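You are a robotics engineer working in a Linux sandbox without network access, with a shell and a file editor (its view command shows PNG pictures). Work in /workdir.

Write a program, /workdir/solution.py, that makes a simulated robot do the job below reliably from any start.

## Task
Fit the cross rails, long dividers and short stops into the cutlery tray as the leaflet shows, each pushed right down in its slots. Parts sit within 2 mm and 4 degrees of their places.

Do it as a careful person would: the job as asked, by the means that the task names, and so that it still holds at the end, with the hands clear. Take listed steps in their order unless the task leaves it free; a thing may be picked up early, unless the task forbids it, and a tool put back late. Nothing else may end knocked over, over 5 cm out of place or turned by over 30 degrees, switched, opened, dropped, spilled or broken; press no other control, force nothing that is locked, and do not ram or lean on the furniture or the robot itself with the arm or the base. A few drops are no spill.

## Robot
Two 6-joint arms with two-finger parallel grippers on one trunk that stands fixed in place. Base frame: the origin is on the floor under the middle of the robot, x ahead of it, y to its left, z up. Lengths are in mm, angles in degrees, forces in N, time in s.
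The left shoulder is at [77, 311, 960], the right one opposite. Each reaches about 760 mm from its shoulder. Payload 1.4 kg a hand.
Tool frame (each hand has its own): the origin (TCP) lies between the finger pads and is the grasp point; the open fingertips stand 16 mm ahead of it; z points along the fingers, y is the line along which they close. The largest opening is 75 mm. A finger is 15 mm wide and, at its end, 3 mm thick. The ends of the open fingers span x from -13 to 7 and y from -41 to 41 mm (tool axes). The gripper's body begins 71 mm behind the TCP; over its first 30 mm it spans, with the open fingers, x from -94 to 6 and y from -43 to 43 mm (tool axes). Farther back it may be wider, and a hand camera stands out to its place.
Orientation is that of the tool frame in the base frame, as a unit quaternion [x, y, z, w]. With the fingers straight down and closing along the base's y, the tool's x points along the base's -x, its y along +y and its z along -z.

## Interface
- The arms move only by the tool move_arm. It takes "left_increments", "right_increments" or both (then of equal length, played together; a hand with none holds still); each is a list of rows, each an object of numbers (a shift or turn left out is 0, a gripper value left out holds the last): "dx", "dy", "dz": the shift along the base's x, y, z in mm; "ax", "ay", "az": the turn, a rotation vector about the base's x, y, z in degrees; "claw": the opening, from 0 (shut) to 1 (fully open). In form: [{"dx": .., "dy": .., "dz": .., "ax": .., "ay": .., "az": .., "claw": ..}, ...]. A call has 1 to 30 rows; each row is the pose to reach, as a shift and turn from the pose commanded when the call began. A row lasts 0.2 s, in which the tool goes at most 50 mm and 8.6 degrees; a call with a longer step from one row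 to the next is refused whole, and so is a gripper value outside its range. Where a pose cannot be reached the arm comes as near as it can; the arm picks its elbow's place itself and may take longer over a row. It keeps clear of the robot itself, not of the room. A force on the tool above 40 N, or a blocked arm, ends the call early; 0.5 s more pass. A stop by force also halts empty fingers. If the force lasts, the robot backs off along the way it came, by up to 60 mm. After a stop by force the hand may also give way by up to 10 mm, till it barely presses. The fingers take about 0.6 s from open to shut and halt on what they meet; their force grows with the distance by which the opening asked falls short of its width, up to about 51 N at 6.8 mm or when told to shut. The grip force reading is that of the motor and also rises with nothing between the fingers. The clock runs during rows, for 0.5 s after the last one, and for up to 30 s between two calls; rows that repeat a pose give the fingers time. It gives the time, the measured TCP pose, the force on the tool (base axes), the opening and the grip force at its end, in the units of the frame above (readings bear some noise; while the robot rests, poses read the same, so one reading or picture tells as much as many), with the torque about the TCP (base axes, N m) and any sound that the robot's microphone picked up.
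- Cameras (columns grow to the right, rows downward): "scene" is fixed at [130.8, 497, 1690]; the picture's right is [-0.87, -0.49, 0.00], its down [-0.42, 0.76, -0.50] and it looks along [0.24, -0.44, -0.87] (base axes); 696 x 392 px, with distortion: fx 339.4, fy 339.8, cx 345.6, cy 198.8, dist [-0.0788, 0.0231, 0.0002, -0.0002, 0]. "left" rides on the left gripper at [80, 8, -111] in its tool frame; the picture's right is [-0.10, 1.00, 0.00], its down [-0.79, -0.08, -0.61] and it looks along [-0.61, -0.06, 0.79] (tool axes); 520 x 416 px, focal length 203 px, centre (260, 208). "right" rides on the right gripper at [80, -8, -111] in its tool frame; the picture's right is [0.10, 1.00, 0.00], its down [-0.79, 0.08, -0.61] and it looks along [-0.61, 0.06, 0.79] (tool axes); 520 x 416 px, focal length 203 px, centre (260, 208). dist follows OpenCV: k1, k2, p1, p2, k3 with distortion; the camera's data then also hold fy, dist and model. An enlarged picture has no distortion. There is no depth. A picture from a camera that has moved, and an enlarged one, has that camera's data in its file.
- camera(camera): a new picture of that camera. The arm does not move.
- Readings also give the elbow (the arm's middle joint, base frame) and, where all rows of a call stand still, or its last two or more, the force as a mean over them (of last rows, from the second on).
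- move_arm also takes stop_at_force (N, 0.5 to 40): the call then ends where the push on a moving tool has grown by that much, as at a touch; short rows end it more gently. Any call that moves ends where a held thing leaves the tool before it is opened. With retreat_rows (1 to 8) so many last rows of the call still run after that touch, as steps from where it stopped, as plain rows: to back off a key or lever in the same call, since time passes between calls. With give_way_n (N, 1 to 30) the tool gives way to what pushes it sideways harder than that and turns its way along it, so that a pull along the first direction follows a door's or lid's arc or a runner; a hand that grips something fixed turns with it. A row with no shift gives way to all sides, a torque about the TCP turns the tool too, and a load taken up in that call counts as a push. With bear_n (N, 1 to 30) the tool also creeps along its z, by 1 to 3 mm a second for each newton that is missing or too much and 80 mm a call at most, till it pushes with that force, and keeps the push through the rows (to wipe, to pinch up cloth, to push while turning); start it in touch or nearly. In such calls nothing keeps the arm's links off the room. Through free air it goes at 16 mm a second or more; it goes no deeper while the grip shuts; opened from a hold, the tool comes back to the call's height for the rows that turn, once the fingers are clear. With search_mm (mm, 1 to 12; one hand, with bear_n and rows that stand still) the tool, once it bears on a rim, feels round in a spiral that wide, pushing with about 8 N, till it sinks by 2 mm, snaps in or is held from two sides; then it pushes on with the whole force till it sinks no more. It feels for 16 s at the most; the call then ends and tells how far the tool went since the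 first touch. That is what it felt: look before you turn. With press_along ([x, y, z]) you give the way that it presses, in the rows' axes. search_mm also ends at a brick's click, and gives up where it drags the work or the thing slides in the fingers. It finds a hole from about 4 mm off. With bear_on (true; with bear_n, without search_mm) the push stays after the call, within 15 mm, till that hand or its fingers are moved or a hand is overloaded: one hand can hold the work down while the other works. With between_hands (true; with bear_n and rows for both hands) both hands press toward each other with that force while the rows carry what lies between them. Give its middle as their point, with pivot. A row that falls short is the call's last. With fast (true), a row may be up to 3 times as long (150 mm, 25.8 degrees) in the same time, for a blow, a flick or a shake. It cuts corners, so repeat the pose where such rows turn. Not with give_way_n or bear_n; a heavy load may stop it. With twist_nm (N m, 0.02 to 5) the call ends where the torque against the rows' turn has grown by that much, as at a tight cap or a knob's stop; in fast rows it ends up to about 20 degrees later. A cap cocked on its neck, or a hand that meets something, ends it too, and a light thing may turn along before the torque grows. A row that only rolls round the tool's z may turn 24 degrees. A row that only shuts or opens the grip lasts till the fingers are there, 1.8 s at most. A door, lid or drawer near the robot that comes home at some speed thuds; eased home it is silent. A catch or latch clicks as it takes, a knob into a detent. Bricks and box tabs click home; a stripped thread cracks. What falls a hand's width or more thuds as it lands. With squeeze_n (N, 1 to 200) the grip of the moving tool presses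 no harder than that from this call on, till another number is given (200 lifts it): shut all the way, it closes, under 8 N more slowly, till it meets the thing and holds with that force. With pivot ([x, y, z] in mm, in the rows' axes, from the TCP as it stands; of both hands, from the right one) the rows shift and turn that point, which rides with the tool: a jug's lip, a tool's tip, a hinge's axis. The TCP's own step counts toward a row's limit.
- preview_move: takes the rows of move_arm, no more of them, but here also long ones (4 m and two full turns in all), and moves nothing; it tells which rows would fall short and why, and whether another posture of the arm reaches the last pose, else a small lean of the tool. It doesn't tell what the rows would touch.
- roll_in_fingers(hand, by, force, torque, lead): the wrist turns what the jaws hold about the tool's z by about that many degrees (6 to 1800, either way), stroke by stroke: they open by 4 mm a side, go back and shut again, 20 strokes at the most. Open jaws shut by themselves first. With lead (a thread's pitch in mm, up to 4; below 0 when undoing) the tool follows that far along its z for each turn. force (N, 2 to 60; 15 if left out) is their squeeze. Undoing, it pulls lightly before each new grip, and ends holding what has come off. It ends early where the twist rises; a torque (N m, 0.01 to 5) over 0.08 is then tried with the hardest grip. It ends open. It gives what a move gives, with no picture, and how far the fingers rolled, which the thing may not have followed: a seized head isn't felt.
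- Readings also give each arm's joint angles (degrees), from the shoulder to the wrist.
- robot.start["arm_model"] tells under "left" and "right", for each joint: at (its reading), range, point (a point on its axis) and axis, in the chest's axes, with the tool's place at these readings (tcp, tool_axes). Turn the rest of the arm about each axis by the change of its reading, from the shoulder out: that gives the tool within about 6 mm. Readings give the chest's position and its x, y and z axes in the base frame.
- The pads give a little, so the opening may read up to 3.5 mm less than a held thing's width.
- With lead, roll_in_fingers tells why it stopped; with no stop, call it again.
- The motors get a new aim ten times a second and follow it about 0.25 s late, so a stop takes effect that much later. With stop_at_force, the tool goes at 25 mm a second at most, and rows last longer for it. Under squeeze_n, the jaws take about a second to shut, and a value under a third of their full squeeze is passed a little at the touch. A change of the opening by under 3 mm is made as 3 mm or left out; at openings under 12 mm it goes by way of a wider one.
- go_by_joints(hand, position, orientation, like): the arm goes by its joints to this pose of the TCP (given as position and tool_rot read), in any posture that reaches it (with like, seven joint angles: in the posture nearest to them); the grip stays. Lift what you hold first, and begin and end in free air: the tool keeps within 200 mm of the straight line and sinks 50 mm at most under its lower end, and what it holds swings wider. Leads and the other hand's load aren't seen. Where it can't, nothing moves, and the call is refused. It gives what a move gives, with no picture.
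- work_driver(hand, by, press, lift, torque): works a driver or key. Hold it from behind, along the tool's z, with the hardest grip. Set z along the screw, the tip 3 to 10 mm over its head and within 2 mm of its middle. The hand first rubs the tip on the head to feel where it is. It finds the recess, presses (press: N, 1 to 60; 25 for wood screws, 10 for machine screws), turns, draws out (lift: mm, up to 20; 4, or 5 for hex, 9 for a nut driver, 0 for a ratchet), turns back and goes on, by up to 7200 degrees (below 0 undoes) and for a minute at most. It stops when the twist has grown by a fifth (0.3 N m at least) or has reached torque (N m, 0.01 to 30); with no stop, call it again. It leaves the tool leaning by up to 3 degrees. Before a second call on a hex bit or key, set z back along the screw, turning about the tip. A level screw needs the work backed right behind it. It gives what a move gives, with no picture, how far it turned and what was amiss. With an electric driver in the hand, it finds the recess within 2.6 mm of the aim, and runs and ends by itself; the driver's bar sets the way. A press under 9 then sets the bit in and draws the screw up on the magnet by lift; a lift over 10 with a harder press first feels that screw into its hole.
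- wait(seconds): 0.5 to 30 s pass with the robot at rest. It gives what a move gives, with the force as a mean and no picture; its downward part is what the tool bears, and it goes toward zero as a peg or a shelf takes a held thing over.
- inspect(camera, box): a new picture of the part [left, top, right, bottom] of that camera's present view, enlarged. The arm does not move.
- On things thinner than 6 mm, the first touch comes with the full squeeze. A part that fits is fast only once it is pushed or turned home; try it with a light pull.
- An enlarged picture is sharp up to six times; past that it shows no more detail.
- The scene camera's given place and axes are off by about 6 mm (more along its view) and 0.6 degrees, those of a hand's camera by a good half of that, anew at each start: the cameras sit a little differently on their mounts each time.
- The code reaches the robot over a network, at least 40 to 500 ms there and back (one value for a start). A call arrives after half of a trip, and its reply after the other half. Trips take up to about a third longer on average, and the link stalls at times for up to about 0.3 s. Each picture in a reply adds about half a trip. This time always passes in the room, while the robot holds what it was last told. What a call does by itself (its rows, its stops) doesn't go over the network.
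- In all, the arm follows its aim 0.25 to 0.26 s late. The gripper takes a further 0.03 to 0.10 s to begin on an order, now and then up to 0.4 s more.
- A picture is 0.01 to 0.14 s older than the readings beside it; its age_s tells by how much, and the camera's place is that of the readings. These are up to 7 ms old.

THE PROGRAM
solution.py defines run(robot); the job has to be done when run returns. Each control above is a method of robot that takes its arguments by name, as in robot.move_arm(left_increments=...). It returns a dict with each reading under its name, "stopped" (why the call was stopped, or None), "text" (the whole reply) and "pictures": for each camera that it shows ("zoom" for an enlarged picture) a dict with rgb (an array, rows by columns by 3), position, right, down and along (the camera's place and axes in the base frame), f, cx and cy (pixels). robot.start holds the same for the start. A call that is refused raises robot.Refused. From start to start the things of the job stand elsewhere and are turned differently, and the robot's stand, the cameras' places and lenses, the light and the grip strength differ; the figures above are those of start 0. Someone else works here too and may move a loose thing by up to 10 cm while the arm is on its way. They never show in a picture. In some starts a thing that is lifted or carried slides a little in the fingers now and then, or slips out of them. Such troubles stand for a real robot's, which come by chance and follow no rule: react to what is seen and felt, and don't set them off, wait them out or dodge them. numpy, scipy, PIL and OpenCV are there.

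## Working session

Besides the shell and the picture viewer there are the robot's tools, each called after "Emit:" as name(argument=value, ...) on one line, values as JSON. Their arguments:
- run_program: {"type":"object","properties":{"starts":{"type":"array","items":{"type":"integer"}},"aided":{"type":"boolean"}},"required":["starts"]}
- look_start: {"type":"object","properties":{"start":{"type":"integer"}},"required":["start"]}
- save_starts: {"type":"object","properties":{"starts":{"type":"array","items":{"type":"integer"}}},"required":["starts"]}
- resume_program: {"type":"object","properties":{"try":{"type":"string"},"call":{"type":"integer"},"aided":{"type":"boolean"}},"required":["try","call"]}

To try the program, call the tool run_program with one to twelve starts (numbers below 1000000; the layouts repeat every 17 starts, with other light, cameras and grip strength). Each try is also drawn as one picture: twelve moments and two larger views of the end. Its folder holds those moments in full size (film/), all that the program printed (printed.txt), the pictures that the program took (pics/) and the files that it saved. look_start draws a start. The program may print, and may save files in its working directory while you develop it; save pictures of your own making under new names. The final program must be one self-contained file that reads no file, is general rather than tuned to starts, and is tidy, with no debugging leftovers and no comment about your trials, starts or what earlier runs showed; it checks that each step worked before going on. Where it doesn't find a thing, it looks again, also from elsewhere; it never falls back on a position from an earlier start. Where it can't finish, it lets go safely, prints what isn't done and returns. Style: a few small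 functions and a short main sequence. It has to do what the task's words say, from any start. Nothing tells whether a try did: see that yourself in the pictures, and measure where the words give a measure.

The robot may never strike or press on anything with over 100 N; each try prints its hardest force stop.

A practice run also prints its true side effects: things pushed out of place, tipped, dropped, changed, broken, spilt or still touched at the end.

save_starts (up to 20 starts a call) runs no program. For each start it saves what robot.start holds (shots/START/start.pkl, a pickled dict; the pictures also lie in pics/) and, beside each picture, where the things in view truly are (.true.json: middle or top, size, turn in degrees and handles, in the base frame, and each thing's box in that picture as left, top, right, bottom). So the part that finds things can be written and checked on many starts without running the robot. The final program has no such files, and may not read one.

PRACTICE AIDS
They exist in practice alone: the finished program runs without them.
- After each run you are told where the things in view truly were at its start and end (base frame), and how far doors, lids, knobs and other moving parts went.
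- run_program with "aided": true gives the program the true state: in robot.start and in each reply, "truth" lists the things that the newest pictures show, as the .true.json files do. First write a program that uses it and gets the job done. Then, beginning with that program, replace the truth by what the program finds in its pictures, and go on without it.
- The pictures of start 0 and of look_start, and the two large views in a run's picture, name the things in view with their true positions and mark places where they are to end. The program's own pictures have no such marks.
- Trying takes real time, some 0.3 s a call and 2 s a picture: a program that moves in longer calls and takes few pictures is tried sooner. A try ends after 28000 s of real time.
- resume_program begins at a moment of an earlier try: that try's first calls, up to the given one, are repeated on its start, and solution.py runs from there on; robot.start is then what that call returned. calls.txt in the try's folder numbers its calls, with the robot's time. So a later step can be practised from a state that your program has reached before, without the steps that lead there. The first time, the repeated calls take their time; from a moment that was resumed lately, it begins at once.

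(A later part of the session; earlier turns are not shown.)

```bash
cd /workdir/dev && ls -la . src && wc -l src/*.py *.py && cat src/a_geometry.py src/b_vision.py
```

```text
.:
total 76
drwxr-xr-x 3 agent agent  4096 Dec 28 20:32 .
drwxr-xr-x 7 agent agent  4096 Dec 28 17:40 ..
-rw-r--r-- 1 agent agent  2076 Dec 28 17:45 base.py
-rw-r--r-- 1 agent agent   605 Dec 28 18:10 build.py
-rw-r--r-- 1 agent agent  3924 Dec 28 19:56 dbg.py
-rw-r--r-- 1 agent agent  1125 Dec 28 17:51 draw.py
-rw-r--r-- 1 agent agent  3386 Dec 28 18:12 exp1.py
-rw-r--r-- 1 agent agent  1403 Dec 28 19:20 exp2.py
-rw-r--r-- 1 agent agent  1545 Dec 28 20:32 exp3.py
-rw-r--r-- 1 agent agent  2897 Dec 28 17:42 kin.py
-rw-r--r-- 1 agent agent   643 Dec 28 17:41 mont.py
-rw-r--r-- 1 agent agent   955 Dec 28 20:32 plans.py
-rw-r--r-- 1 agent agent  2703 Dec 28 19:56 sim.py
drwxr-xr-x 2 agent agent  4096 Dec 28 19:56 src
-rw-r--r-- 1 agent agent   875 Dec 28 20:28 st.py
-rw-r--r-- 1 agent agent  1183 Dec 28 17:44 util.py
-rw-r--r-- 1 agent agent 11996 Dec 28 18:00 vis.py

src:
total 68
drwxr-xr-x 2 agent agent  4096 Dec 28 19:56 .
drwxr-xr-x 3 agent agent  4096 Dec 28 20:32 ..
-rw-r--r-- 1 agent agent  4320 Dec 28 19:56 a_geometry.py
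-rw-r--r-- 1 agent agent  8981 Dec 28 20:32 b_vision.py
-rw-r--r-- 1 agent agent 11642 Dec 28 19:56 c_arm.py
-rw-r--r-- 1 agent agent  7569 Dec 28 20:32 d_cell.py
-rw-r--r-- 1 agent agent  4598 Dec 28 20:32 e_plan.py
-rw-r--r-- 1 agent agent  8474 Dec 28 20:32 f_skills.py
  105 src/a_geometry.py
  154 src/b_vision.py
  231 src/c_arm.py
  163 src/d_cell.py
   92 src/e_plan.py
  185 src/f_skills.py
   41 base.py
   12 build.py
  115 dbg.py
   24 draw.py
   78 exp1.py
   32 exp2.py
   35 exp3.py
   60 kin.py
   12 mont.py
   14 plans.py
   49 sim.py
   19 st.py
   22 util.py
  246 vis.py
 1689 total
"""Fits the cross rails, long dividers and short stops into the cutlery tray."""
from collections import namedtuple
from itertools import product

import cv2
import numpy as np
from scipy.ndimage import maximum_filter
from scipy.optimize import least_squares, linear_sum_assignment
from scipy.spatial import cKDTree
from scipy.spatial.transform import Rotation

TABLE_Z = 740
TABLE_COLOUR = (120, 123, 127)
WOOD = ((225, 190, 120), (130, 98, 54))
FELT = (160, 172, 168)
RED = ((200, 110, 70), (105, 48, 28))
BROWN = ((118, 76, 60), (62, 37, 27))
RAIL_X, STOP_X, DIVIDER_Y = (-90, -10), (50, 95), (51.5, 0, -51.5)


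def pose(position=(0, 0, 0), turn=(0, 0, 0)):
    matrix = np.eye(4)
    matrix[:3, :3] = Rotation.from_rotvec(turn, degrees=True).as_matrix()
    matrix[:3, 3] = position
    return matrix


def twist(matrix):
    return np.r_[matrix[:3, 3], Rotation.from_matrix(matrix[:3, :3]).as_rotvec(degrees=True)]


def apply(matrix, points):
    return np.asarray(points, float) @ matrix[:3, :3].T + matrix[:3, 3]


def unit(vectors):
    return vectors / (np.linalg.norm(vectors, axis=-1, keepdims=True) + 1e-12)


inv = np.linalg.inv


class Shape:
    """A block with cuts, as boxes and as points along its edges. The origin is the middle of its foot."""

    def __init__(self, name, size, cuts, colours, spacing):
        self.name, self.size, self.colours = name, np.array(size, float), colours
        x, y, z = self.size
        block = np.array([(-x / 2, x / 2), (-y / 2, y / 2), (0, z)])
        cuts = np.sort(np.array(cuts, float), axis=2).clip(block[:, :1], block[:, 1:])
        grid = [np.unique(np.r_[block[a], cuts[:, a].ravel()]) for a in range(3)]
        middles = np.stack(np.meshgrid(*[(g[1:] + g[:-1]) / 2 for g in grid], indexing='ij'), -1)[..., None, :]
        solid = ~((middles > cuts[:, :, 0]) & (middles < cuts[:, :, 1])).all(-1).any(-1)
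        self.boxes = self.merge_cells(grid, solid.copy())
        self.points, self.tangents = self.sample_edges(grid, np.pad(solid, 1).astype(int), spacing)

    @staticmethod
    def merge_cells(grid, solid):
        boxes = []
        while solid.any():
            low = np.argwhere(solid)[0]
            high = low + 1
            for axis in np.eye(3, dtype=int):
                while (high + axis <= solid.shape).all() and solid[tuple(map(slice, low, high + axis))].all():
                    high = high + axis
            solid[tuple(map(slice, low, high))] = False
            boxes.append([[grid[a][corner[a]] for a in range(3)] for corner in (low, high)])
        return np.array(boxes)

    @staticmethod
    def sample_edges(grid, solid, spacing):
        points, tangents = [], []
        for axis in range(3):
            b, c = [a for a in range(3) if a != axis]
            cells = np.moveaxis(solid, axis, -1)
            odd = (cells[1:, 1:] + cells[:-1, 1:] + cells[1:, :-1] + cells[:-1, :-1]) % 2
            for i, j in np.argwhere(odd.any(-1)):
                for low, high in grid[axis][np.flatnonzero(np.diff(odd[i, j]))].reshape(-1, 2):
                    for along in np.linspace(low + 1.5, high - 1.5, max(3, int((high - low) / spacing))):
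                        point = np.zeros(3)
                        point[[axis, b, c]] = along, grid[b][i], grid[c][j]
                        points.append(point)
                        tangents.append(np.eye(3)[axis])
        return np.array(points), np.array(tangents)


def span(middle, width):
    return middle - width / 2, middle + width / 2


TRAY = Shape('tray', (300, 220, 56),
             [((-140, 140), (-100, 100), (6, 56))]
             + [(span(x, 10.8), (-104, 104), (6, 56)) for x in RAIL_X]
             + [(span(x, 6.8), (-106, 106), (44, 56)) for x in STOP_X]
             + [((-144, 144), span(y, 6.8), (6, 56)) for y in DIVIDER_Y], WOOD, 6)
RAIL = Shape('cross rail', (207, 10, 22), [(span(x, 6.8), (-5, 5), (11, 22)) for x in DIVIDER_Y], RED, 4)
DIVIDER = Shape('long divider', (287, 6, 50),
                [(span(x, 10.8), (-3, 3), (0, 11)) for x in RAIL_X]
                + [(span(x, 6.8), (-3, 3), (38, 50)) for x in STOP_X], WOOD, 5)
STOP = Shape('short stop', (56, 6, 50), [((s * 22, s * 28), (-3, 3), (0, 38)) for s in (1, -1)], BROWN, 2.5)


class Thing:
    def __init__(self, shape, place):
        self.shape, self.pose = shape, place
class View:
    """A picture with its lens; eye is the pose of the camera (x right, y down, z ahead)."""

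    def __init__(self, picture, eye):
        self.rgb, self.eye = picture['rgb'].astype(np.float32), eye
        self.soft = np.log(cv2.GaussianBlur(self.rgb, (0, 0), 1.3) + 15)
        self.focal, self.centre = picture['f'], np.array([picture['cx'], picture['cy']]) - 0.5
        self.size = np.array(self.rgb.shape[1::-1])
        self.free = np.ones(self.rgb.shape[:2], np.uint8)

    def project(self, points):
        local = apply(inv(self.eye), points)
        return local[..., :2] / np.maximum(local[..., 2:], 1) * self.focal + self.centre

    def inside(self, pixels, margin=3):
        columns, rows = np.moveaxis(np.clip(pixels, 0, self.size - 1).astype(int), -1, 0)
        return ((pixels > margin) & (pixels < self.size - 1 - margin)).all(-1) & (self.free[rows, columns] > 0)

    def hide(self, lumps):
        """Leave out what lies behind these convex lumps of the robot."""
        for lump in lumps:
            lump = lump[apply(inv(self.eye), lump)[:, 2] > 25]
            if len(lump) > 2:
                hull = cv2.convexHull(self.project(lump).astype(np.int32))
                cv2.fillConvexPoly(self.free, hull, 0)
                cv2.polylines(self.free, [hull], True, 0, 5)
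        return self


Edges = namedtuple('Edges', 'view points normals steps weights')


def sample(image, pixels):
    pixels = pixels.astype(np.float32)
    return cv2.remap(image, pixels[..., 0], pixels[..., 1], cv2.INTER_LINEAR, borderMode=cv2.BORDER_REPLICATE)


def cast(origin, targets, things):
    """For rays through the targets: how far they get (1 at the target) and the colour that they meet."""
    reach = np.full(len(targets), np.inf)
    colour = np.tile(np.array(TABLE_COLOUR, float), (len(targets), 1))
    for thing in things:
        back = inv(thing.pose)
        start = apply(back, origin)
        rays = apply(back, targets) - start + 1e-9
        ends = ((thing.shape.boxes - start)[:, :, :, None] / rays.T).astype(np.float32)
        entries, leave = np.minimum(ends[:, 0], ends[:, 1]), np.maximum(ends[:, 0], ends[:, 1]).min(1)
        enter = entries.max(1)
        enter = np.where((enter < leave) & (enter > 0), enter, np.inf)
        first, index = enter.argmin(0), np.arange(len(targets))
        distance = enter[first, index]
        top = np.abs(thing.pose[2, entries[first, :, index].argmax(1)]) > 0.7
        shade = np.where(top[:, None], *thing.shape.colours)
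        if thing.shape is TRAY:
            shade[top & (start[2] + np.minimum(distance, 9) * rays[:, 2] < 7)] = FELT
        nearer = distance < reach
        reach[nearer], colour[nearer] = distance[nearer], shade[nearer]
    return reach, colour


def visible_edges(view, movers, things):
    """Edge points of the movers that the view shows, their normals in the picture and the colour step across.

    Their weights favour the short edges, which alone tell where a long part lies lengthwise."""
    points = np.vstack([apply(m.pose, m.shape.points) for m in movers])
    tangents = np.vstack([m.shape.tangents @ m.pose[:3, :3].T for m in movers])
    origin = view.eye[:3, 3]
    keep = view.inside(view.project(points)) & (np.abs((unit(points - origin) * tangents).sum(1)) < 0.97)
    points, tangents = points[keep], tangents[keep]
    distance = np.linalg.norm(points - origin, axis=1)
    keep = cast(origin, points, things)[0] > 1 - 0.5 / distance
    points, tangents, distance = points[keep], tangents[keep], distance[keep]
    aside = unit(np.cross(tangents, points - origin)) * np.maximum(0.6, 1.2 * distance / view.focal)[:, None]
    step = np.log(cast(origin, points + aside, things)[1] / cast(origin, points - aside, things)[1])
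    keep = np.linalg.norm(step, axis=1) > 0.3
    points, tangents, aside, step = points[keep], tangents[keep], aside[keep], step[keep]
    pixels = view.project(points)
    normals = unit(view.project(points + 0.1 * tangents) - pixels)[:, ::-1] * (1, -1)
    normals *= np.sign(((view.project(points + aside) - pixels) * normals).sum(1, keepdims=True))
    lengthwise = np.abs(tangents @ movers[0].pose[:3, 0]) > 0.7
    weights = (np.where(lengthwise, lengthwise.sum(), (~lengthwise).sum()) + 10) ** -0.5
    return Edges(view, points, normals, unit(step), weights)


def find_edges(view, pixels, normals, steps, reach):
    """How far along each normal the expected colour step lies, and how clear it is (0 to 1)."""
    offsets = np.arange(-reach - 2, reach + 2.01, 0.5)
    line = pixels[:, None] + offsets[:, None] * normals[:, None]
    along = (normals[:, ::-1] * (1, -1))[:, None]
    colours = sum(sample(view.rgb, line + shift * along) for shift in (-1.5, 0, 1.5)) / 3
    rise = colours[:, 4:] + colours[:, 3:-1] - colours[:, 1:-3] - colours[:, :-4]
    level = colours.mean(1, keepdims=True) + 15
    rise = (rise / level * steps[:, None]).sum(-1)
    before, here, after = rise[:, :-2], rise[:, 1:-1], rise[:, 2:]
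    offsets = offsets[3:-3]
    clear = np.where((here >= before) & (here > after), np.clip(here / 0.5, 0, 2), 0)
    best = (np.sqrt(clear) * np.exp(-(offsets / (reach + 1)) ** 2)).argmax(1)
    before, here, after, clear = (a[np.arange(len(best)), best] for a in (before, here, after, clear))
    fraction = np.clip((before - after) / (2 * np.minimum(before - 2 * here + after, -1e-9)), -1, 1)
    return offsets[best] + 0.5 * fraction, np.clip(clear * 1.3 - 0.3, 0, 1)


def fit_edges(edges, frame, start, spread, reaches=(5, 3, 2)):
    """The share of the edges that fit, and the motion that lays them on the pictures'.

    It is sought from start on; start and its likely error, spread, are shifts and turns in the given frame."""
    state, prior = np.array(start, float), np.diag(1 / np.array(spread, float) ** 2)
    nudges = [frame @ pose(*np.split(0.01 * e, 2)) @ inv(frame) for e in np.eye(6)]
    for reach in reaches:
        slopes, gaps, clear = [], [], []
        for view, points, normals, steps, _ in edges:
            points = apply(frame @ pose(state[:3], state[3:]) @ inv(frame), points)
            pixels = view.project(points)
            gap, weight = find_edges(view, pixels, normals, steps, reach)
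            slopes.append(np.transpose([((view.project(apply(n, points)) - pixels) * normals).sum(1) / 0.01 for n in nudges]))
            gaps.append(gap)
            clear.append(weight * view.inside(pixels))
        slopes, gaps, clear = np.vstack(slopes), np.concatenate(gaps), np.concatenate(clear)
        change = np.zeros(6)
        for scale in np.geomspace(reach, max(0.5, reach / 5), 6):
            weight = clear / (1 + ((gaps - slopes @ change) / scale) ** 2) ** 2 / (2 * scale) ** 2
            normal = (slopes.T * weight) @ slopes + prior
            change = np.linalg.solve(normal, (slopes.T * weight) @ gaps - prior @ (state - start))
        state += change
    fits = (np.abs(gaps - slopes @ change) < 1.2) & (clear > 0.1)
    return np.average(fits, weights=np.concatenate([edge.weights for edge in edges])), frame @ pose(state[:3], state[3:]) @ inv(frame)


def likely_starts(edges, frame, reach, stride, count=4):
    """The shifts and turns of a lattice in the given frame at which the edges come closest to the pictures'."""
    lattice = np.stack(np.meshgrid(*[np.arange(-(r // s), r // s + 1) * s for r, s in zip(reach, stride)], indexing='ij'), -1)
    starts = lattice.reshape(-1, 6)
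    turns = Rotation.from_rotvec(starts[:, 3:], degrees=True).as_matrix()
    score = np.zeros(len(starts))
    for view, points, normals, steps, weights in edges:
        chosen = np.searchsorted(weights.cumsum(), np.linspace(0, 0.999, min(160, len(points))) * weights.sum())
        pixels = view.project(apply(frame, apply(inv(frame), points[chosen]) @ turns.transpose(0, 2, 1) + starts[:, None, :3]))
        aside = 1.7 * normals[chosen]
        rise = ((sample(view.soft, pixels + aside) - sample(view.soft, pixels - aside)) * steps[chosen]).sum(-1)
        score += (np.clip(rise, -0.1, 0.35) * view.inside(pixels)).mean(1) * weights.sum()
    peaks = np.flatnonzero(score == maximum_filter(score.reshape(lattice.shape[:-1]), 3).ravel())
    return list(starts[peaks[np.argsort(-score[peaks])[:count]]])


def match(views, movers, things, frame, spread, reach=None, stride=None, loyalty=0.05):
    """The share of the movers' edges that fit the views, and the motion that takes the movers there.

    A place that the search of the lattice finds must fit better by loyalty than the one near the present pose."""
    edges = [edge for edge in (visible_edges(view, movers, things) for view in views) if len(edge.points) > 3]
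    if sum(len(edge.points) for edge in edges) < 15:
        return 0.0, np.eye(4)
    starts = [np.zeros(6)] + (likely_starts(edges, frame, reach, stride) if reach else [])
    fits = [fit_edges(edges, frame, start, spread) for start in starts]
    return max(fits, key=lambda fit: fit[0] + loyalty * (fit is fits[0]))
```

```bash
cd /workdir/dev && cat src/c_arm.py src/d_cell.py
```

```text
JOINTS = [0, 1, 3, 4, 5, 6]
STIFFNESS = np.radians([80, 80, 80, 12, 10, 10]) * 1000
FULL_OPENING = 75
DOWN = pose(turn=(0, 180, 0))
FINGER_OUTLINE = [((7.3, 20.8, -49), (7.1, 6.4, -14.2)), ((7.1, 6.4, -14.2), (6.9, 1.9, 12)),
                  ((6.9, 1.9, 12), (5, 0.7, 15.4)), ((-2.6, -0.6, 16), (-30.2, 0.2, -15.7))]


def corners(xs, ys, zs):
    return np.stack(np.meshgrid(xs, ys, zs), -1).reshape(-1, 3).astype(float)


FINGER_Z, FINGER_BACK, FINGER_THICK = (-70, -46, -35, -15, 16), (-94, -94, -58, -31, -4), (28, 22, 16, 6.5, 3)
FINGER = [corners(np.linspace(np.interp(z, FINGER_Z, FINGER_BACK), 7, 9), (0, np.interp(z, FINGER_Z, FINGER_THICK)), z)
          for z in np.linspace(16, -70, 17)]
PALM = corners(np.linspace(-94, 6, 6), np.linspace(-43, 43, 6), (-71, -101))
WRIST = corners((-75, -13), (-31, 31), (-101, -170))
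CAMERA = corners((70, 83, 96), np.linspace(-20, 20, 5), (-104, -132))
JOINT = corners((-40, 40), (-40, 40), (-40, 40))


def hand_lumps(opening):
    """The hand as convex lumps, in the tool's frame."""
    pieces = [np.vstack(FINGER[first:first + 5]) + (0, opening / 2, 0) for first in range(0, 16, 4)]
    return [piece * (1, sign, 1) for piece in pieces for sign in (1, -1)] + [PALM, WRIST, CAMERA]


def hand_pose(position, heading, lean=0):
    """Fingers down, leaning forward along the heading; the camera is behind them."""
    return pose(position, (0, 0, heading)) @ pose(turn=(0, -lean, 0)) @ DOWN


def gap(first, second):
    """Shift and turn from one pose to another, in the base's axes."""
    turn = Rotation.from_matrix(second[:3, :3] @ first[:3, :3].T).as_rotvec(degrees=True)
    return np.r_[second[:3, 3] - first[:3, 3], turn]


def nudged(place, step):
    """The pose shifted, and turned about its own origin, in the base's axes."""
    moved = pose(turn=step[3:]) @ place
    moved[:3, 3] = place[:3, 3] + step[:3]
    return moved


def frame_of(position, axes):
    place = pose(position)
    place[:3, :3] = Rotation.from_matrix(np.transpose(axes)).as_matrix()
    return place


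class Arm:
    """Joint angles and aims are as the motors read them; tool poses are true ones, as far as the camera has shown.

    offsets and base come from the calibration; fix corrects what is left at the place where the hand now works."""

    def __init__(self, robot, side):
        self.robot, self.side = robot, side
        model = {key: np.array(value) for key, value in robot.start['arm_model'][side].items()}
        self.zero, self.limits = model['at'][JOINTS], model['range'][JOINTS]
        self.pivots, self.axes = model['point'][JOINTS] + robot.start['chest position'], unit(model['axis'][JOINTS])
        self.rest = frame_of(model['tcp'] + robot.start['chest position'], model['tool_axes'])
        self.sign = np.sign(self.pivots[0, 1])
        self.offsets, self.base, self.fix, self.sag = np.zeros(6), np.eye(4), np.eye(4), np.zeros(6)
        self.held, self.hold = None, None
        self.read(robot.start)
        self.aim = self.reading
        self.lens = robot.start['pictures'][side]
        self.mount = inv(self.tool) @ frame_of(self.lens['position'], [self.lens[key] for key in ('right', 'down', 'along')])
        self.finger_share = 0.5

    def chain(self, joints):
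        """The tool's pose, its Jacobian (per radian) and a point on each joint's axis."""
        turns = Rotation.from_rotvec(self.axes * (joints - self.zero)[:, None], degrees=True).as_matrix()
        link, step, pivots, axes = np.eye(4), np.eye(4), np.zeros((6, 3)), np.zeros((6, 3))
        for i, turn in enumerate(turns):
            pivots[i], axes[i] = apply(link, self.pivots[i]), link[:3, :3] @ self.axes[i]
            step[:3, :3], step[:3, 3] = turn, self.pivots[i] - turn @ self.pivots[i]
            link = link @ step
        tool = link @ self.rest
        return tool, np.vstack([np.cross(axes, tool[:3, 3] - pivots).T, axes.T]), pivots

    def inverse(self, tool, joints, limits):
        weights = np.array([1, 1, 1, 200, 200, 200.0])
        for _ in range(40):
            reached, jacobian, _ = self.chain(joints)
            miss = gap(reached, tool)
            miss = np.r_[miss[:3], np.radians(miss[3:])] * weights
            if np.linalg.norm(miss) < 0.02:
                break
            jacobian = jacobian * weights[:, None]
            step = np.degrees(jacobian.T @ np.linalg.solve(jacobian @ jacobian.T + 100 * np.eye(6), miss))
            joints = np.clip(joints + step * min(1, 20 / np.abs(step).max()), *limits.T)
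        return joints, np.linalg.norm(miss)

    def solve(self, tool, seed=None, margin=2):
        """The joint angles for a true pose, and by how much they miss it."""
        seed = self.joints if seed is None else seed
        limits = self.limits + self.offsets[:, None] + (margin, -margin)
        joints, miss = self.inverse(inv(self.fix @ self.base) @ tool, seed + self.offsets, limits)
        return joints - self.offsets, miss

    def tool_at(self, joints):
        return self.fix @ self.base @ self.chain(joints + self.offsets)[0]

    @property
    def tool(self):
        return self.tool_at(self.joints)

    @property
    def eye(self):
        return self.tool @ self.mount

    def lumps(self, joints=None):
        """The hand and the arm's links as convex lumps."""
        joints = self.joints if joints is None else joints
        tool, pivots = self.tool_at(joints), self.chain(joints)[2]
        links = [np.vstack([JOINT + point for point in np.linspace(pivots[i], pivots[i + 1], 4)]) for i in (1, 2, 3)]
        return [apply(tool, lump) for lump in hand_lumps(self.opening)] + links

    def read(self, reply):
        self.reading = pose(reply[self.side + '_position'])
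        self.reading[:3, :3] = Rotation.from_quat(reply[self.side + '_tool_rot']).as_matrix()
        angles = np.array(reply[self.side + '_joint angles'])[JOINTS]
        self.joints = self.inverse(self.reading, angles, self.limits + (-9, 9))[0]
        self.opening = reply[self.side + '_gripper_width']
        self.force = np.array(reply[self.side + '_wrist_force'])
        self.correct(np.eye(4))

    def correct(self, motion):
        self.fix = motion @ self.fix
        if self.held:
            self.held.pose = self.tool @ self.hold

    def play(self, aims, opening=None):
        """Send aims as rows, in steps that the robot takes; False if it broke off."""
        steps = [self.aim]
        for aim in aims:
            start, way = steps[-1], gap(steps[-1], aim)
            count = int(max(np.linalg.norm(way[:3]) / 45, np.linalg.norm(way[3:]) / 8)) + 1
            steps += [nudged(start, way * (i + 1) / count) for i in range(count)]
        for first in range(1, len(steps), 30):
            batch = steps[first:first + 30]
            rows = [dict(zip(('dx', 'dy', 'dz', 'ax', 'ay', 'az'), gap(self.aim, aim).tolist())) for aim in batch]
            if opening is not None:
                rows[0]['claw'] = opening / FULL_OPENING
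            reply = self.robot.move_arm(**{self.side + '_increments': rows})
            self.read(reply)
            self.aim = self.reading if reply['stopped'] else batch[-1]
            if reply['stopped']:
                return False
        return True

    def line(self, start, end, speed):
        """Aims within reach that take the tool along a straight line, easing in and out."""
        first, last = (self.inverse(aim, seed, self.limits)[0] for aim, seed in ((start, self.joints), (end, self.zero)))
        way = gap(start, end)
        turn = np.linalg.norm(way[3:])
        count = int(7.5 * max(np.linalg.norm(way[:3]), 6 * turn, 3 * np.abs(last - first).max()) / speed) + 1
        aims = []
        for share in np.arange(1, count + 1) / count:
            share = share ** 2 * (3 - 2 * share)
            aim, joints = nudged(start, share * way), first + share * (last - first)
            if turn > 120:
                aim[:3, :3] = self.chain(joints)[0][:3, :3]
            aims.append(self.chain(self.inverse(aim, joints, self.limits + (1, -1))[0])[0])
        return aims

    def aim_for(self, tool, push=np.zeros(6)):
        """The soft joints' aim must lead them for the tool to rest at this pose and exert this force and moment."""
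        reading, jacobian, _ = self.chain(self.solve(tool)[0])
        lead = jacobian @ (jacobian.T @ push / STIFFNESS)
        return nudged(reading, self.sag + np.r_[np.radians(lead[:3]), lead[3:]])

    def move(self, *tools, speed=170, opening=None, pause=1):
        """Through free air."""
        aims = [self.aim]
        for tool in tools:
            aims += self.line(aims[-1], self.aim_for(tool), speed)
        done = self.play(aims[1:] + aims[-1:] * pause, opening)
        self.sag += 0.25 * np.clip(gap(self.reading, self.aim) - self.sag, -4, 4)
        return done

    def settle(self, tool, within=1.0, tries=4):
        """Work the soft joints' lag off, till the tool rests at this pose."""
        goal = self.chain(self.solve(tool)[0])[0]
        for _ in range(tries):
            miss = gap(self.reading, goal)
            if np.linalg.norm(miss * (1, 1, 0.6, 1, 1, 2)) < within:
                break
            self.play([nudged(self.aim, 0.8 * np.clip(miss, -6, 6))] * 2)

    def grip(self, opening):
        self.play([self.aim] * 4, opening)

    def picture(self, point=None, times=1):
        """A picture from the hand's camera, enlarged round a point if one is given."""
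        if point is None:
            picture = self.robot.camera(camera=self.side)['pictures'][self.side]
        else:
            lens = View(self.lens, self.eye)
            half = lens.size / times / 2
            middle = np.clip(lens.project(point), half, lens.size - half)
            box = np.r_[middle - half, middle + half].astype(int).tolist()
            picture = self.robot.inspect(camera=self.side, box=box)['pictures']['zoom']
        return View(picture, self.eye).hide(self.lumps()[:-3])

    def find_fingers(self, view):
        """Correct the camera's mount by where it sees the open fingers, if this view shows them best so far."""
        view = View({**self.lens, 'rgb': view.rgb}, self.mount)
        points, normals = [], []
        for sign, ends in product((1, -1), FINGER_OUTLINE):
            start, end = np.add(ends, (0, self.opening / 2, 0)) * (1, sign, 1)
            points += list(np.linspace(start, end, 14)[1:-1])
            normals += [unit(view.project(end) - view.project(start))[::-1] * (-sign, sign)] * 12
        edges = [Edges(view, np.array(points), np.array(normals), np.full((len(points), 3), 0.577), np.ones(len(points)))]
        starts = likely_starts(edges, view.eye, (9, 9, 12, 0, 0, 0), (1.5, 1.5, 3, 1, 1, 1))
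        share, motion = max((fit_edges(edges, view.eye, start, (3, 3, 3, 0.1, 0.1, 0.1)) for start in starts), key=lambda fit: fit[0])
        debug('fingers', share=share, moved=twist(inv(self.mount) @ inv(motion) @ self.mount))
        if share > self.finger_share:
            self.finger_share, self.mount = share, inv(motion) @ self.mount

    def calibrate(self, sightings):
        """Fit joint offsets and base to pairs of joint angles and true camera poses; gives how far each is missed."""
        def misses(values):
            self.offsets, self.base, self.fix = values[:6], pose(values[6:9], values[9:]), np.eye(4)
            return np.array([gap(self.tool_at(joints) @ self.mount, eye) for joints, eye in sightings]) * (1, 1, 1, 5, 5, 5)

        spread = (2.5,) * 6 + (20, 20, 4, 0.4, 0.4, 3)
        values = least_squares(lambda v: np.r_[misses(v).ravel(), v / spread], np.zeros(12)).x
        return np.abs(misses(values)).max(1)
SAFE_Z = TABLE_Z + 78


def yaw(place):
    return np.degrees(np.arctan2(place[1, 0], place[0, 0]))


def level(place, z=None):
    return pose((*place[:2, 3], place[2, 3] if z is None else z), (0, 0, yaw(place)))


def raised(place, height):
    return pose((0, 0, height)) @ place


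def viewpoint(arm, target, heading, lean, distance):
    """The tool pose at which the camera has the target in the free part of its picture."""
    tool = hand_pose((0, 0, 0), heading, lean)
    return pose(target - apply(tool @ arm.mount, distance * unit(np.array([0, -0.45, 1])))) @ tool


def reachable(arm, tools):
    """Those of these poses that are in free air and well within reach, each with its joint angles."""
    found = []
    for tool in tools:
        points = apply(tool, np.vstack(hand_lumps(FULL_OPENING)))
        if points[:, 2].min() > SAFE_Z + 30 and points[:, 0].min() > 170:
            joints, miss = arm.solve(tool, arm.zero, margin=12)
            if miss < 1:
                found.append((tool, joints))
    return found


def viewpoints(arm, target, distances):
    bearing = np.degrees(np.arctan2(*(target - arm.pivots[0])[1::-1]))
    return reachable(arm, [viewpoint(arm, target, bearing + turn, lean, distance)
                           for distance, lean, turn in product(distances, (0, 15, 30), (0, -40, 40, -80, 80))])


class Cell:
    """What is known of the tray and the parts, and the arms that look at them."""

    def __init__(self, robot):
        self.arms = [Arm(robot, side) for side in ('left', 'right')]
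        self.tray, self.loose, self.fitted = None, [], []

    @property
    def things(self):
        return [self.tray] + self.fitted + self.loose

    @property
    def middle(self):
        return raised(self.tray.pose, 50)[:3, 3]

    def other(self, arm):
        return self.arms[arm is self.arms[0]]

    def travel(self, arm, tool, opening=None):
        """Up, across and down."""
        points = np.vstack(hand_lumps(arm.opening) + ([apply(arm.hold, arm.held.shape.points)] if arm.held else []))
        rise, fall = (SAFE_Z - apply(end, points)[:, 2].min() for end in (arm.tool, tool))
        if rise > 5:
            arm.move(raised(arm.tool, rise), speed=120)
        arm.correct(inv(arm.fix))
        return arm.move(*([raised(tool, fall)] if fall > 5 else []), tool, opening=opening, pause=2)

    def park(self, arm):
        self.travel(arm, hand_pose((270, 420 * arm.sign, TABLE_Z + 250), 0))

    def place_eye(self, arm, view, doubt):
        """Correct the arm's pose, which is off by up to doubt degrees, by where its camera sees the tray."""
        movers, stride = [self.tray] + self.fitted, np.degrees(3 / view.focal)
        spread = np.array((2, 2, 2, 0.5, 0.5, 0.5)) * doubt
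        lattice = (0, 0, 4 * doubt, doubt + 0.5, doubt + 0.5, doubt - 1), (1, 1, 15, stride, stride, 2.5)
        share, motion = match([view], movers, self.things, view.eye, spread, *lattice)
        if share > 0.4:
            view.eye = inv(motion) @ view.eye
            share, motion = match([view], movers, self.things, view.eye, spread)
            view.eye = inv(motion) @ view.eye
        debug('eye', view, movers, self.things, share=share, moved=gap(arm.tool, view.eye @ inv(arm.mount)))
        if share > 0.6:
            arm.correct(view.eye @ inv(arm.eye))
        view.eye = arm.eye
        return share

    def calibrate(self, arm):
        """Look at the tray from well-spread postures and fit the arm's model to what the camera saw."""
        options = viewpoints(arm, self.middle, (260, 330))
        sightings = []
        for _ in range(8):
            seen = [joints for joints, _ in sightings]
            index = int(np.argmax([min(np.linalg.norm(joints - q) for q in seen) for _, joints in options])) if seen else 0
            self.travel(arm, options.pop(index)[0], FULL_OPENING)
            view = arm.picture()
            arm.find_fingers(view)
            view.eye = arm.eye
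            if self.place_eye(arm, view, 4 if seen else 8) > 0.7:
                sightings.append((arm.joints, view.eye))
                miss = arm.calibrate(sightings)
                debug('miss', joints=arm.joints, miss=miss, offsets=arm.offsets, base=twist(arm.base))
            if len(sightings) == 4 or not options:
                return

    def move_tray(self, motion):
        for thing in [self.tray] + self.fitted:
            thing.pose = motion @ thing.pose

    def observe(self, arm, part):
        """An enlarged view of a part at the tray from the idle hand; a shift along the table counts as the tray's."""
        middle = apply(part.pose, (0, 0, part.shape.size[2] / 3))
        times = 1.28 * np.linalg.norm(arm.eye[:3, 3] - middle) / (part.shape.size[0] / 2 + 100)
        view = arm.picture(middle, max(1.2, times)).hide(self.other(arm).lumps())
        fix = arm.fix
        if self.place_eye(arm, view, 2) < 0.6:
            return None
        shift = level(fix @ inv(arm.fix) @ self.tray.pose, TABLE_Z) @ inv(self.tray.pose)
        self.move_tray(shift)
        arm.correct(shift)
        view.eye = arm.eye
        return view

    def make_room(self, worker, tools):
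        """Park the idle arm if it is near the way of the working one through these poses."""
        idle = self.other(worker)
        tree = cKDTree(np.vstack(idle.lumps()))
        joints = np.linspace(*[worker.solve(tool, worker.zero)[0] for tool in tools], 4)
        if min(tree.query(np.vstack(worker.lumps(q)))[0].min() for q in joints) < 80:
            self.park(idle)

    def stand_by(self, arm, part):
        """Put the idle arm where it is clear of the working one and faces the part."""
        lumps = self.other(arm).lumps()
        tree, points = cKDTree(np.vstack(lumps)), apply(part.pose, part.shape.points)
        target = (points.mean(0) + self.middle) / 2

        def cost(option):
            tool, joints = option
            view = View(arm.lens, tool @ arm.mount).hide(lumps)
            sight = points.mean(0) - view.eye[:3, 3]
            hidden = 1 - view.inside(view.project(points)).mean()
            end_on = (unit(sight[:2]) @ part.pose[:2, 0]) ** 2
            room = tree.query(np.vstack(arm.lumps(joints)))[0].min()
            beyond = apply(inv(self.tray.pose) @ tool, PALM)[:, 0].max() - 150
            return (8 * hidden + 6 * end_on + max(0, 90 - room) / 5 + max(0, beyond) / 10
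                    + np.linalg.norm(sight) / 150 + np.abs(joints - arm.joints).max() / 100)

        options = reachable(arm, [viewpoint(arm, target, -arm.sign * heading, lean, distance)
                                  for heading, lean, distance in product(range(-15, 120, 15), (20, 33, 45), (290, 360, 450))])
        best = min(options + [(arm.tool, arm.joints)], key=cost)
        debug('post', tool=twist(best[0])[:3], heading=yaw(best[0] @ DOWN), joints=best[1], cost=cost(best), options=len(options))
        if np.abs(best[1] - arm.joints).max() > 1:
            self.travel(arm, best[0], FULL_OPENING)

    def see_part(self, part, views, frame, spread, *lattice):
        share, motion = match(views, [part], self.things, frame, spread, *lattice)
        before = part.pose
        if share > 0.3:
            part.pose = motion @ part.pose
            share, motion = match(views, [part], self.things, frame, np.array(spread) / 3)
        part.pose = motion @ part.pose if share > 0.4 else before
        for view in views:
            debug('part', view, [part], self.things, share=share, moved=twist(inv(frame) @ part.pose @ inv(before) @ frame))
        return share
```

```bash
cd /workdir/dev && cat src/e_plan.py src/f_skills.py
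```

```text
SEATS = ([(RAIL, pose((x, 0, 6), (0, 0, 90))) for x in RAIL_X]
         + [(DIVIDER, pose((0, y, 6))) for y in DIVIDER_Y]
         + [(STOP, pose((x, y, 6), (0, 0, 90))) for x, y in ((95, 77.25), (50, 25.75), (95, -25.75), (50, -77.25))])
FACE_GRIPS = {RAIL: (-22, 15), DIVIDER: (-40, 22), STOP: (0, 18)}
EAR_GRIP = 7
HALF_TURN = pose(turn=(0, 0, 180))

# A grip's pose is the tool's in the part's frame; short is how far above its seat it has to let the part go.
Grip = namedtuple('Grip', 'pose width short cost')
Plan = namedtuple('Plan', 'cost arm seat grip part take opening', defaults=(None,) * 6)


def clearance(points, things):
    """The least distance from the points to the things and the table; below 0 inside."""
    least = points[:, 2].min() - TABLE_Z
    for thing in things:
        local = apply(inv(thing.pose), points)
        local = local[(np.abs(local - (0, 0, thing.shape.size[2] / 2)) < thing.shape.size / 2 + 25).all(1)][:, None]
        if len(local):
            beyond = np.maximum(thing.shape.boxes[:, 0] - local, local - thing.shape.boxes[:, 1])
            least = min(least, (np.linalg.norm(beyond.clip(0), axis=2) + beyond.max(2).clip(None, 0)).min())
    return least


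def grips(shape):
    """The ways to hold a part near its top: by its faces, or a stop by its ears where the arm has to reach far."""
    along, depth = FACE_GRIPS[shape]
    for lean, flip in product(range(0, 50, 5), (np.eye(4), HALF_TURN)):
        centring = depth * (np.tan(np.radians(lean)) - np.tan(np.radians(42 - lean))) / 2
        faces = hand_pose((along + centring, 0, shape.size[2] - depth), 0, lean) @ pose((0, 0, -16))
        yield Grip(flip @ faces, shape.size[1], 0, lean / 8)
        if shape is STOP:
            ears = hand_pose((0, 0, shape.size[2] - EAR_GRIP), 90, lean) @ pose((-3.5, 0, -15.5))
            yield Grip(flip @ ears, shape.size[0], EAR_GRIP, 6 + lean / 8)


def strain(arm, tools, bend):
    """How awkward these poses are for the arm, which is at its best with the elbow bent and the wrist off its stops."""
    cost, joints = 0, arm.zero
    for tool in tools:
        joints, miss = arm.solve(tool, joints)
        if miss > 0.5:
            return np.inf
        room = np.minimum(joints - arm.limits[:, 0], arm.limits[:, 1] - joints)
        cost = max(cost, max(0, bend - joints[2]) ** 2 / 50 + ((12 - room[3:]).clip(0) ** 2).sum() / 10)
    return cost


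def crowding(tool, opening, things):
    free = clearance(apply(tool, np.vstack(hand_lumps(opening))), things)
    return max(0, 5 - free) ** 2 / 2


def faces_outward(arm, tool):
    return tool[:2, 0] @ unit(tool[:2, 3] - arm.pivots[0, :2]) < 0.3


def seat_plans(cell, shape, seat):
    """The ways to hold a part while it goes into this seat, best first."""
    plans = []
    for arm, grip in product(cell.arms, grips(shape)):
        tool = raised(cell.tray.pose @ seat @ grip.pose, 2 * grip.short)
        if faces_outward(arm, tool):
            cost = grip.cost + strain(arm, [tool, raised(tool, 60)], 70) + crowding(tool, grip.width + 14, cell.things)
            plans.append(Plan(cost, arm, seat, grip))
    return sorted(plans, key=lambda plan: plan.cost)


def best_plan(cell, part, plans):
    """The best of these ways by which the part can also be taken from where it stands."""
    best = Plan(1000)
    others = [thing for thing in cell.things if thing is not part]
    flips = (np.eye(4),) if part.shape is DIVIDER else (np.eye(4), HALF_TURN)
    for plan, flip in product(plans, flips):
        take = flip @ plan.grip.pose
        tool, cost = part.pose @ take, plan.cost
        if cost < best.cost and faces_outward(plan.arm, tool):
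            cost += strain(plan.arm, [tool, raised(tool, 45)], 50)
            if cost < best.cost:
                openings = [min(FULL_OPENING, plan.grip.width + room) for room in (22, 14, 8)]
                penalty, opening = min((crowding(tool, opening, others) + 1.8 * i, opening) for i, opening in enumerate(openings))
                if cost + penalty < best.cost:
                    best = plan._replace(cost=cost + penalty, part=part, take=take, opening=opening)
    return best


def match_parts(cell, shape, seats):
    """Plans for as many of these seats as there are parts, with the least cost in all."""
    parts = [part for part in cell.loose if part.shape is shape]
    ways = [seat_plans(cell, shape, seat) for seat in seats]
    plans = [[best_plan(cell, part, way) for part in parts] for way in ways]
    return [plans[i][j] for i, j in zip(*linear_sum_assignment([[plan.cost for plan in row] for row in plans]))]
RIM, EAR_LEDGE = 50, 12


def pick(cell, plan):
    """Take the part and lift it clear; False if it is not where it was or not in the fingers."""
    arm, part = plan.arm, plan.part
    cell.make_room(arm, [raised(part.pose @ plan.take, 60), raised(cell.tray.pose @ plan.seat @ plan.grip.pose, 70)])
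    cell.travel(arm, raised(part.pose @ plan.take, 70), FULL_OPENING)
    if cell.see_part(part, [arm.picture()], part.pose, (3, 3, 2, 0.3, 0.3, 1), (12, 9, 0, 0, 0, 2), (2, 1.5, 1, 1, 1, 1)) < 0.4:
        return False
    depth = plan.grip.short or FACE_GRIPS[part.shape][1]
    arm.move(raised(part.pose @ plan.take, depth + 14), speed=100, opening=plan.opening, pause=2)
    if cell.see_part(part, [arm.picture()], part.pose, (2, 3, 1.5, 0.3, 0.3, 1), (4, 3, 0, 0, 0, 0), (2, 1.5, 1, 1, 1, 1)) < 0.4:
        return False
    arm.move(part.pose @ plan.take, speed=60)
    arm.settle(part.pose @ plan.take)
    arm.grip(0)
    debug('shut', miss=twist(inv(arm.tool) @ part.pose @ plan.take), w=arm.opening)
    arm.held, arm.hold = part, inv(arm.tool) @ part.pose @ plan.take @ inv(plan.grip.pose)
    arm.move(raised(arm.tool, 20), speed=50)
    return True


def offset(cell, plan):
    """Where the part is from its seat: lengthwise, and across and up at its two ends."""
    seen = inv(cell.tray.pose @ plan.seat) @ plan.part.pose
    ends = apply(seen, np.outer((-1, 1), (plan.part.shape.size[0] / 2, 0, 0)))
    return seen[0, 3], ends[:, 1], ends[:, 2]


def both_views(cell, plan, doubt):
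    far, own = cell.observe(cell.other(plan.arm), plan.part), plan.arm.picture()
    cell.place_eye(plan.arm, own, doubt)
    return [view for view in (own, far) if view]


def watch(cell, plan, doubt=1):
    """Look at the held part and the tray with both hands' cameras. The part can slide and swivel between the pads."""
    arm, part = plan.arm, plan.part
    hold = arm.hold
    slip = twist(arm.hold @ plan.grip.pose) * (1, 0, 1, 0, 1, 0)
    arm.hold = pose(slip[:3], slip[3:]) @ inv(plan.grip.pose)
    views = both_views(cell, plan, doubt)
    part.pose = arm.tool @ arm.hold
    swivel = np.degrees(2 / np.linalg.norm(apply(arm.hold, part.shape.points)[:, ::2], axis=1).max())
    reach = 4 + 4 * doubt
    cell.see_part(part, views, arm.tool, (0.5 * doubt, 0.5, 0.5 * doubt, 0.25, 0.25 * doubt, 0.25),
                  (reach, 0, reach, 0, swivel * reach / 2, 0), (2, 1, 2, 1, swivel, 1), 0.15)
    arm.hold = inv(arm.tool) @ part.pose
    along, across, heights = offset(cell, plan)
    debug('state', x=along, y=across, h=heights, F=arm.force, slip=twist(arm.hold @ plan.grip.pose), err=true_error(cell, plan))
    return along, across, heights


def work(cell, plan, place, push, shake=(0, 0, 0), rows=28):
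    """Aim the part at a place near its seat and push it, shaking it lengthwise, across and round the upright.

    place, push (force and moment about the middle of the part's foot) and shake are in the seat's frame."""
    arm = plan.arm
    debug('work', offset=twist(place), push=push, shake=shake)
    place = cell.tray.pose @ plan.seat @ place
    tool = place @ inv(arm.hold)
    aims = []
    for phase in np.linspace(0, 2 * np.pi, rows if any(shake) else 1):
        along, across, turn = np.sin(phase * np.array((2, 1, 3))) * shake
        force, moment = np.add(push, (along, across, 0, 0, 0, turn)).reshape(2, 3) @ place[:3, :3].T
        aims.append(arm.aim_for(tool, np.r_[force, moment + np.cross(place[:3, 3] - tool[:3, 3], force)]))
    arm.play(arm.line(arm.aim, aims[0], 40) + aims[1:] + aims[-1:])


def set_down(cell, plan, ledge, shift=0):
    """Line the part up just over a ledge at this height above its seat, and lower it there."""
    arm = plan.arm
    for _ in range(3):
        tool = cell.tray.pose @ plan.seat @ pose((shift, 0, ledge + 5)) @ inv(arm.hold)
        arm.move(tool, speed=60)
        arm.settle(tool)
        along, across, heights = watch(cell, plan, 2)
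        if abs(along - shift) < 1 and np.abs(across).max() < 1 and np.ptp(heights) < 2.5:
            break
    arm.play(arm.line(arm.aim, nudged(arm.aim, (0, 0, ledge - 0.5 - heights.mean(), 0, 0, 0)), 30))


def enter_grooves(cell, plan):
    """Get a long part's near end into its groove, push it home lengthwise, then find the far groove."""
    length, near = plan.part.shape.size[0], np.sign(plan.grip.pose[0, 0])
    set_down(cell, plan, RIM, -1.5 * near)
    work(cell, plan, pose((-1.5 * near, 0, RIM)), (0, 0, -3, 0, 0.3 * length * near, 0))
    for turn in range(6):
        along, across, heights = watch(cell, plan)
        if heights.max() < RIM - 3:
            return True
        if abs(along) > 4 or np.abs(across).max() > 5:
            return False
        force = 1.0 + 0.3 * turn
        if heights.min() > RIM - 2.5:
            work(cell, plan, pose((-1.5 * near, 0, RIM)), (0, 0, -4, 0, 0.4 * length * near, 0), (0, force, 0))
        else:
            low = (-1, 1)[heights.argmin()]
            dip = pose((0, 0, RIM - 3), (0, low * np.degrees(6 / length), 0))
            work(cell, plan, dip, (1.5 * low, 0, -4, 0, 0, 0), (0, force, force * length))
    return False


def pass_ledge(cell, plan, ledge, shake):
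    set_down(cell, plan, ledge)
    work(cell, plan, pose((0, 0, ledge)), (0, 0, -2.5, 0, 0, 0))
    for turn in range(5):
        along, across, heights = watch(cell, plan)
        if heights.mean() < ledge - 2.5:
            return True
        if abs(along) > 4:
            return False
        work(cell, plan, pose((0, 0, ledge)), (0, 0, -3, 0, 0, 0), np.array(shake) * (1 + turn / 4))
    return False


def enter_lane(cell, plan):
    """Get a stop's body between the lane's walls and then its ears into their notches."""
    return pass_ledge(cell, plan, RIM, (1.2, 0, 0)) and pass_ledge(cell, plan, EAR_LEDGE, (0, 1.5, 120))


def sink(cell, plan):
    """Lower the part in its slots, shaking it where it catches."""
    height, stuck = offset(cell, plan)[2].mean(), 0
    while stuck < 5:
        if stuck:
            force = 1.0 + 0.4 * stuck
            work(cell, plan, pose((0, 0, height)), (0, 0, -4, 0, 0, 0), (force, force, 100 * force))
        else:
            work(cell, plan, pose((0, 0, max(0, height - 24))), (0, 0, -3, 0, 0, 0))
        before, height = height, watch(cell, plan)[2].mean()
        if height < 2.5:
            work(cell, plan, np.eye(4), (0, 0, -8, 0, 0, 0))
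            return True
        stuck = stuck + 1 if before - height < (4 if stuck else min(before, 24) - 5) else 0
    return False


def insert(cell, plan):
    arm = plan.arm
    cell.travel(arm, cell.tray.pose @ raised(plan.seat, RIM + 22) @ inv(arm.hold))
    cell.stand_by(cell.other(arm), plan.part)
    watch(cell, plan, 4)
    for _ in range(3):
        if (enter_lane if plan.part.shape is STOP else enter_grooves)(cell, plan) and (plan.grip.short or sink(cell, plan)):
            return True
        arm.move(arm.tool, raised(arm.tool, RIM + 15 - offset(cell, plan)[2].min()), speed=60)
        watch(cell, plan, 3)
    return False


def release(plan):
    arm = plan.arm
    arm.held = None
    arm.play(arm.line(arm.aim, arm.aim_for(arm.tool), 60))
    arm.grip(plan.grip.width + 16)
    arm.move(raised(arm.tool, 55), speed=100, pause=2)


def is_home(cell, plan):
    """Whether both cameras see the part right down in its slots."""
    part, tilt = plan.part, np.degrees(3 / plan.part.shape.size[0])
    views = both_views(cell, plan, 3)
    part.pose = cell.tray.pose @ plan.seat
    share = cell.see_part(part, views, part.pose, (0.3, 0.3, 1, 0.3, tilt / 3, 0.2), (0, 0, 24, 0, 4 * tilt, 0), (1, 1, 1.5, 1, tilt, 1))
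    along, across, heights = offset(cell, plan)
    debug('state', x=along, y=across, h=heights, home=share, err=true_error(cell, plan))
    return share > 0.5 and heights.max() < 1.5


def press(cell, plan):
    """Push the part down with the shut fingertips."""
    arm, part = plan.arm, plan.part
    tool = cell.tray.pose @ plan.seat @ plan.grip.pose
    top = apply(cell.tray.pose @ plan.seat, (0, 0, part.shape.size[2]))
    tool = pose(top - apply(tool, (3.5, 0, 15.5))) @ tool
    over = raised(tool, max(0, offset(cell, plan)[2].max()) + 8)
    arm.move(raised(over, 25), opening=0, pause=4)
    arm.move(over, speed=60)
    arm.settle(over)
    aims = arm.line(arm.aim, arm.aim_for(tool), 30)
    arm.play(aims + arm.line(aims[-1], arm.aim_for(tool, np.array((0, 0, -7, 0, 0, 0))), 40))
    arm.move(tool, raised(tool, 45), speed=100)
    arm.grip(FULL_OPENING)
```

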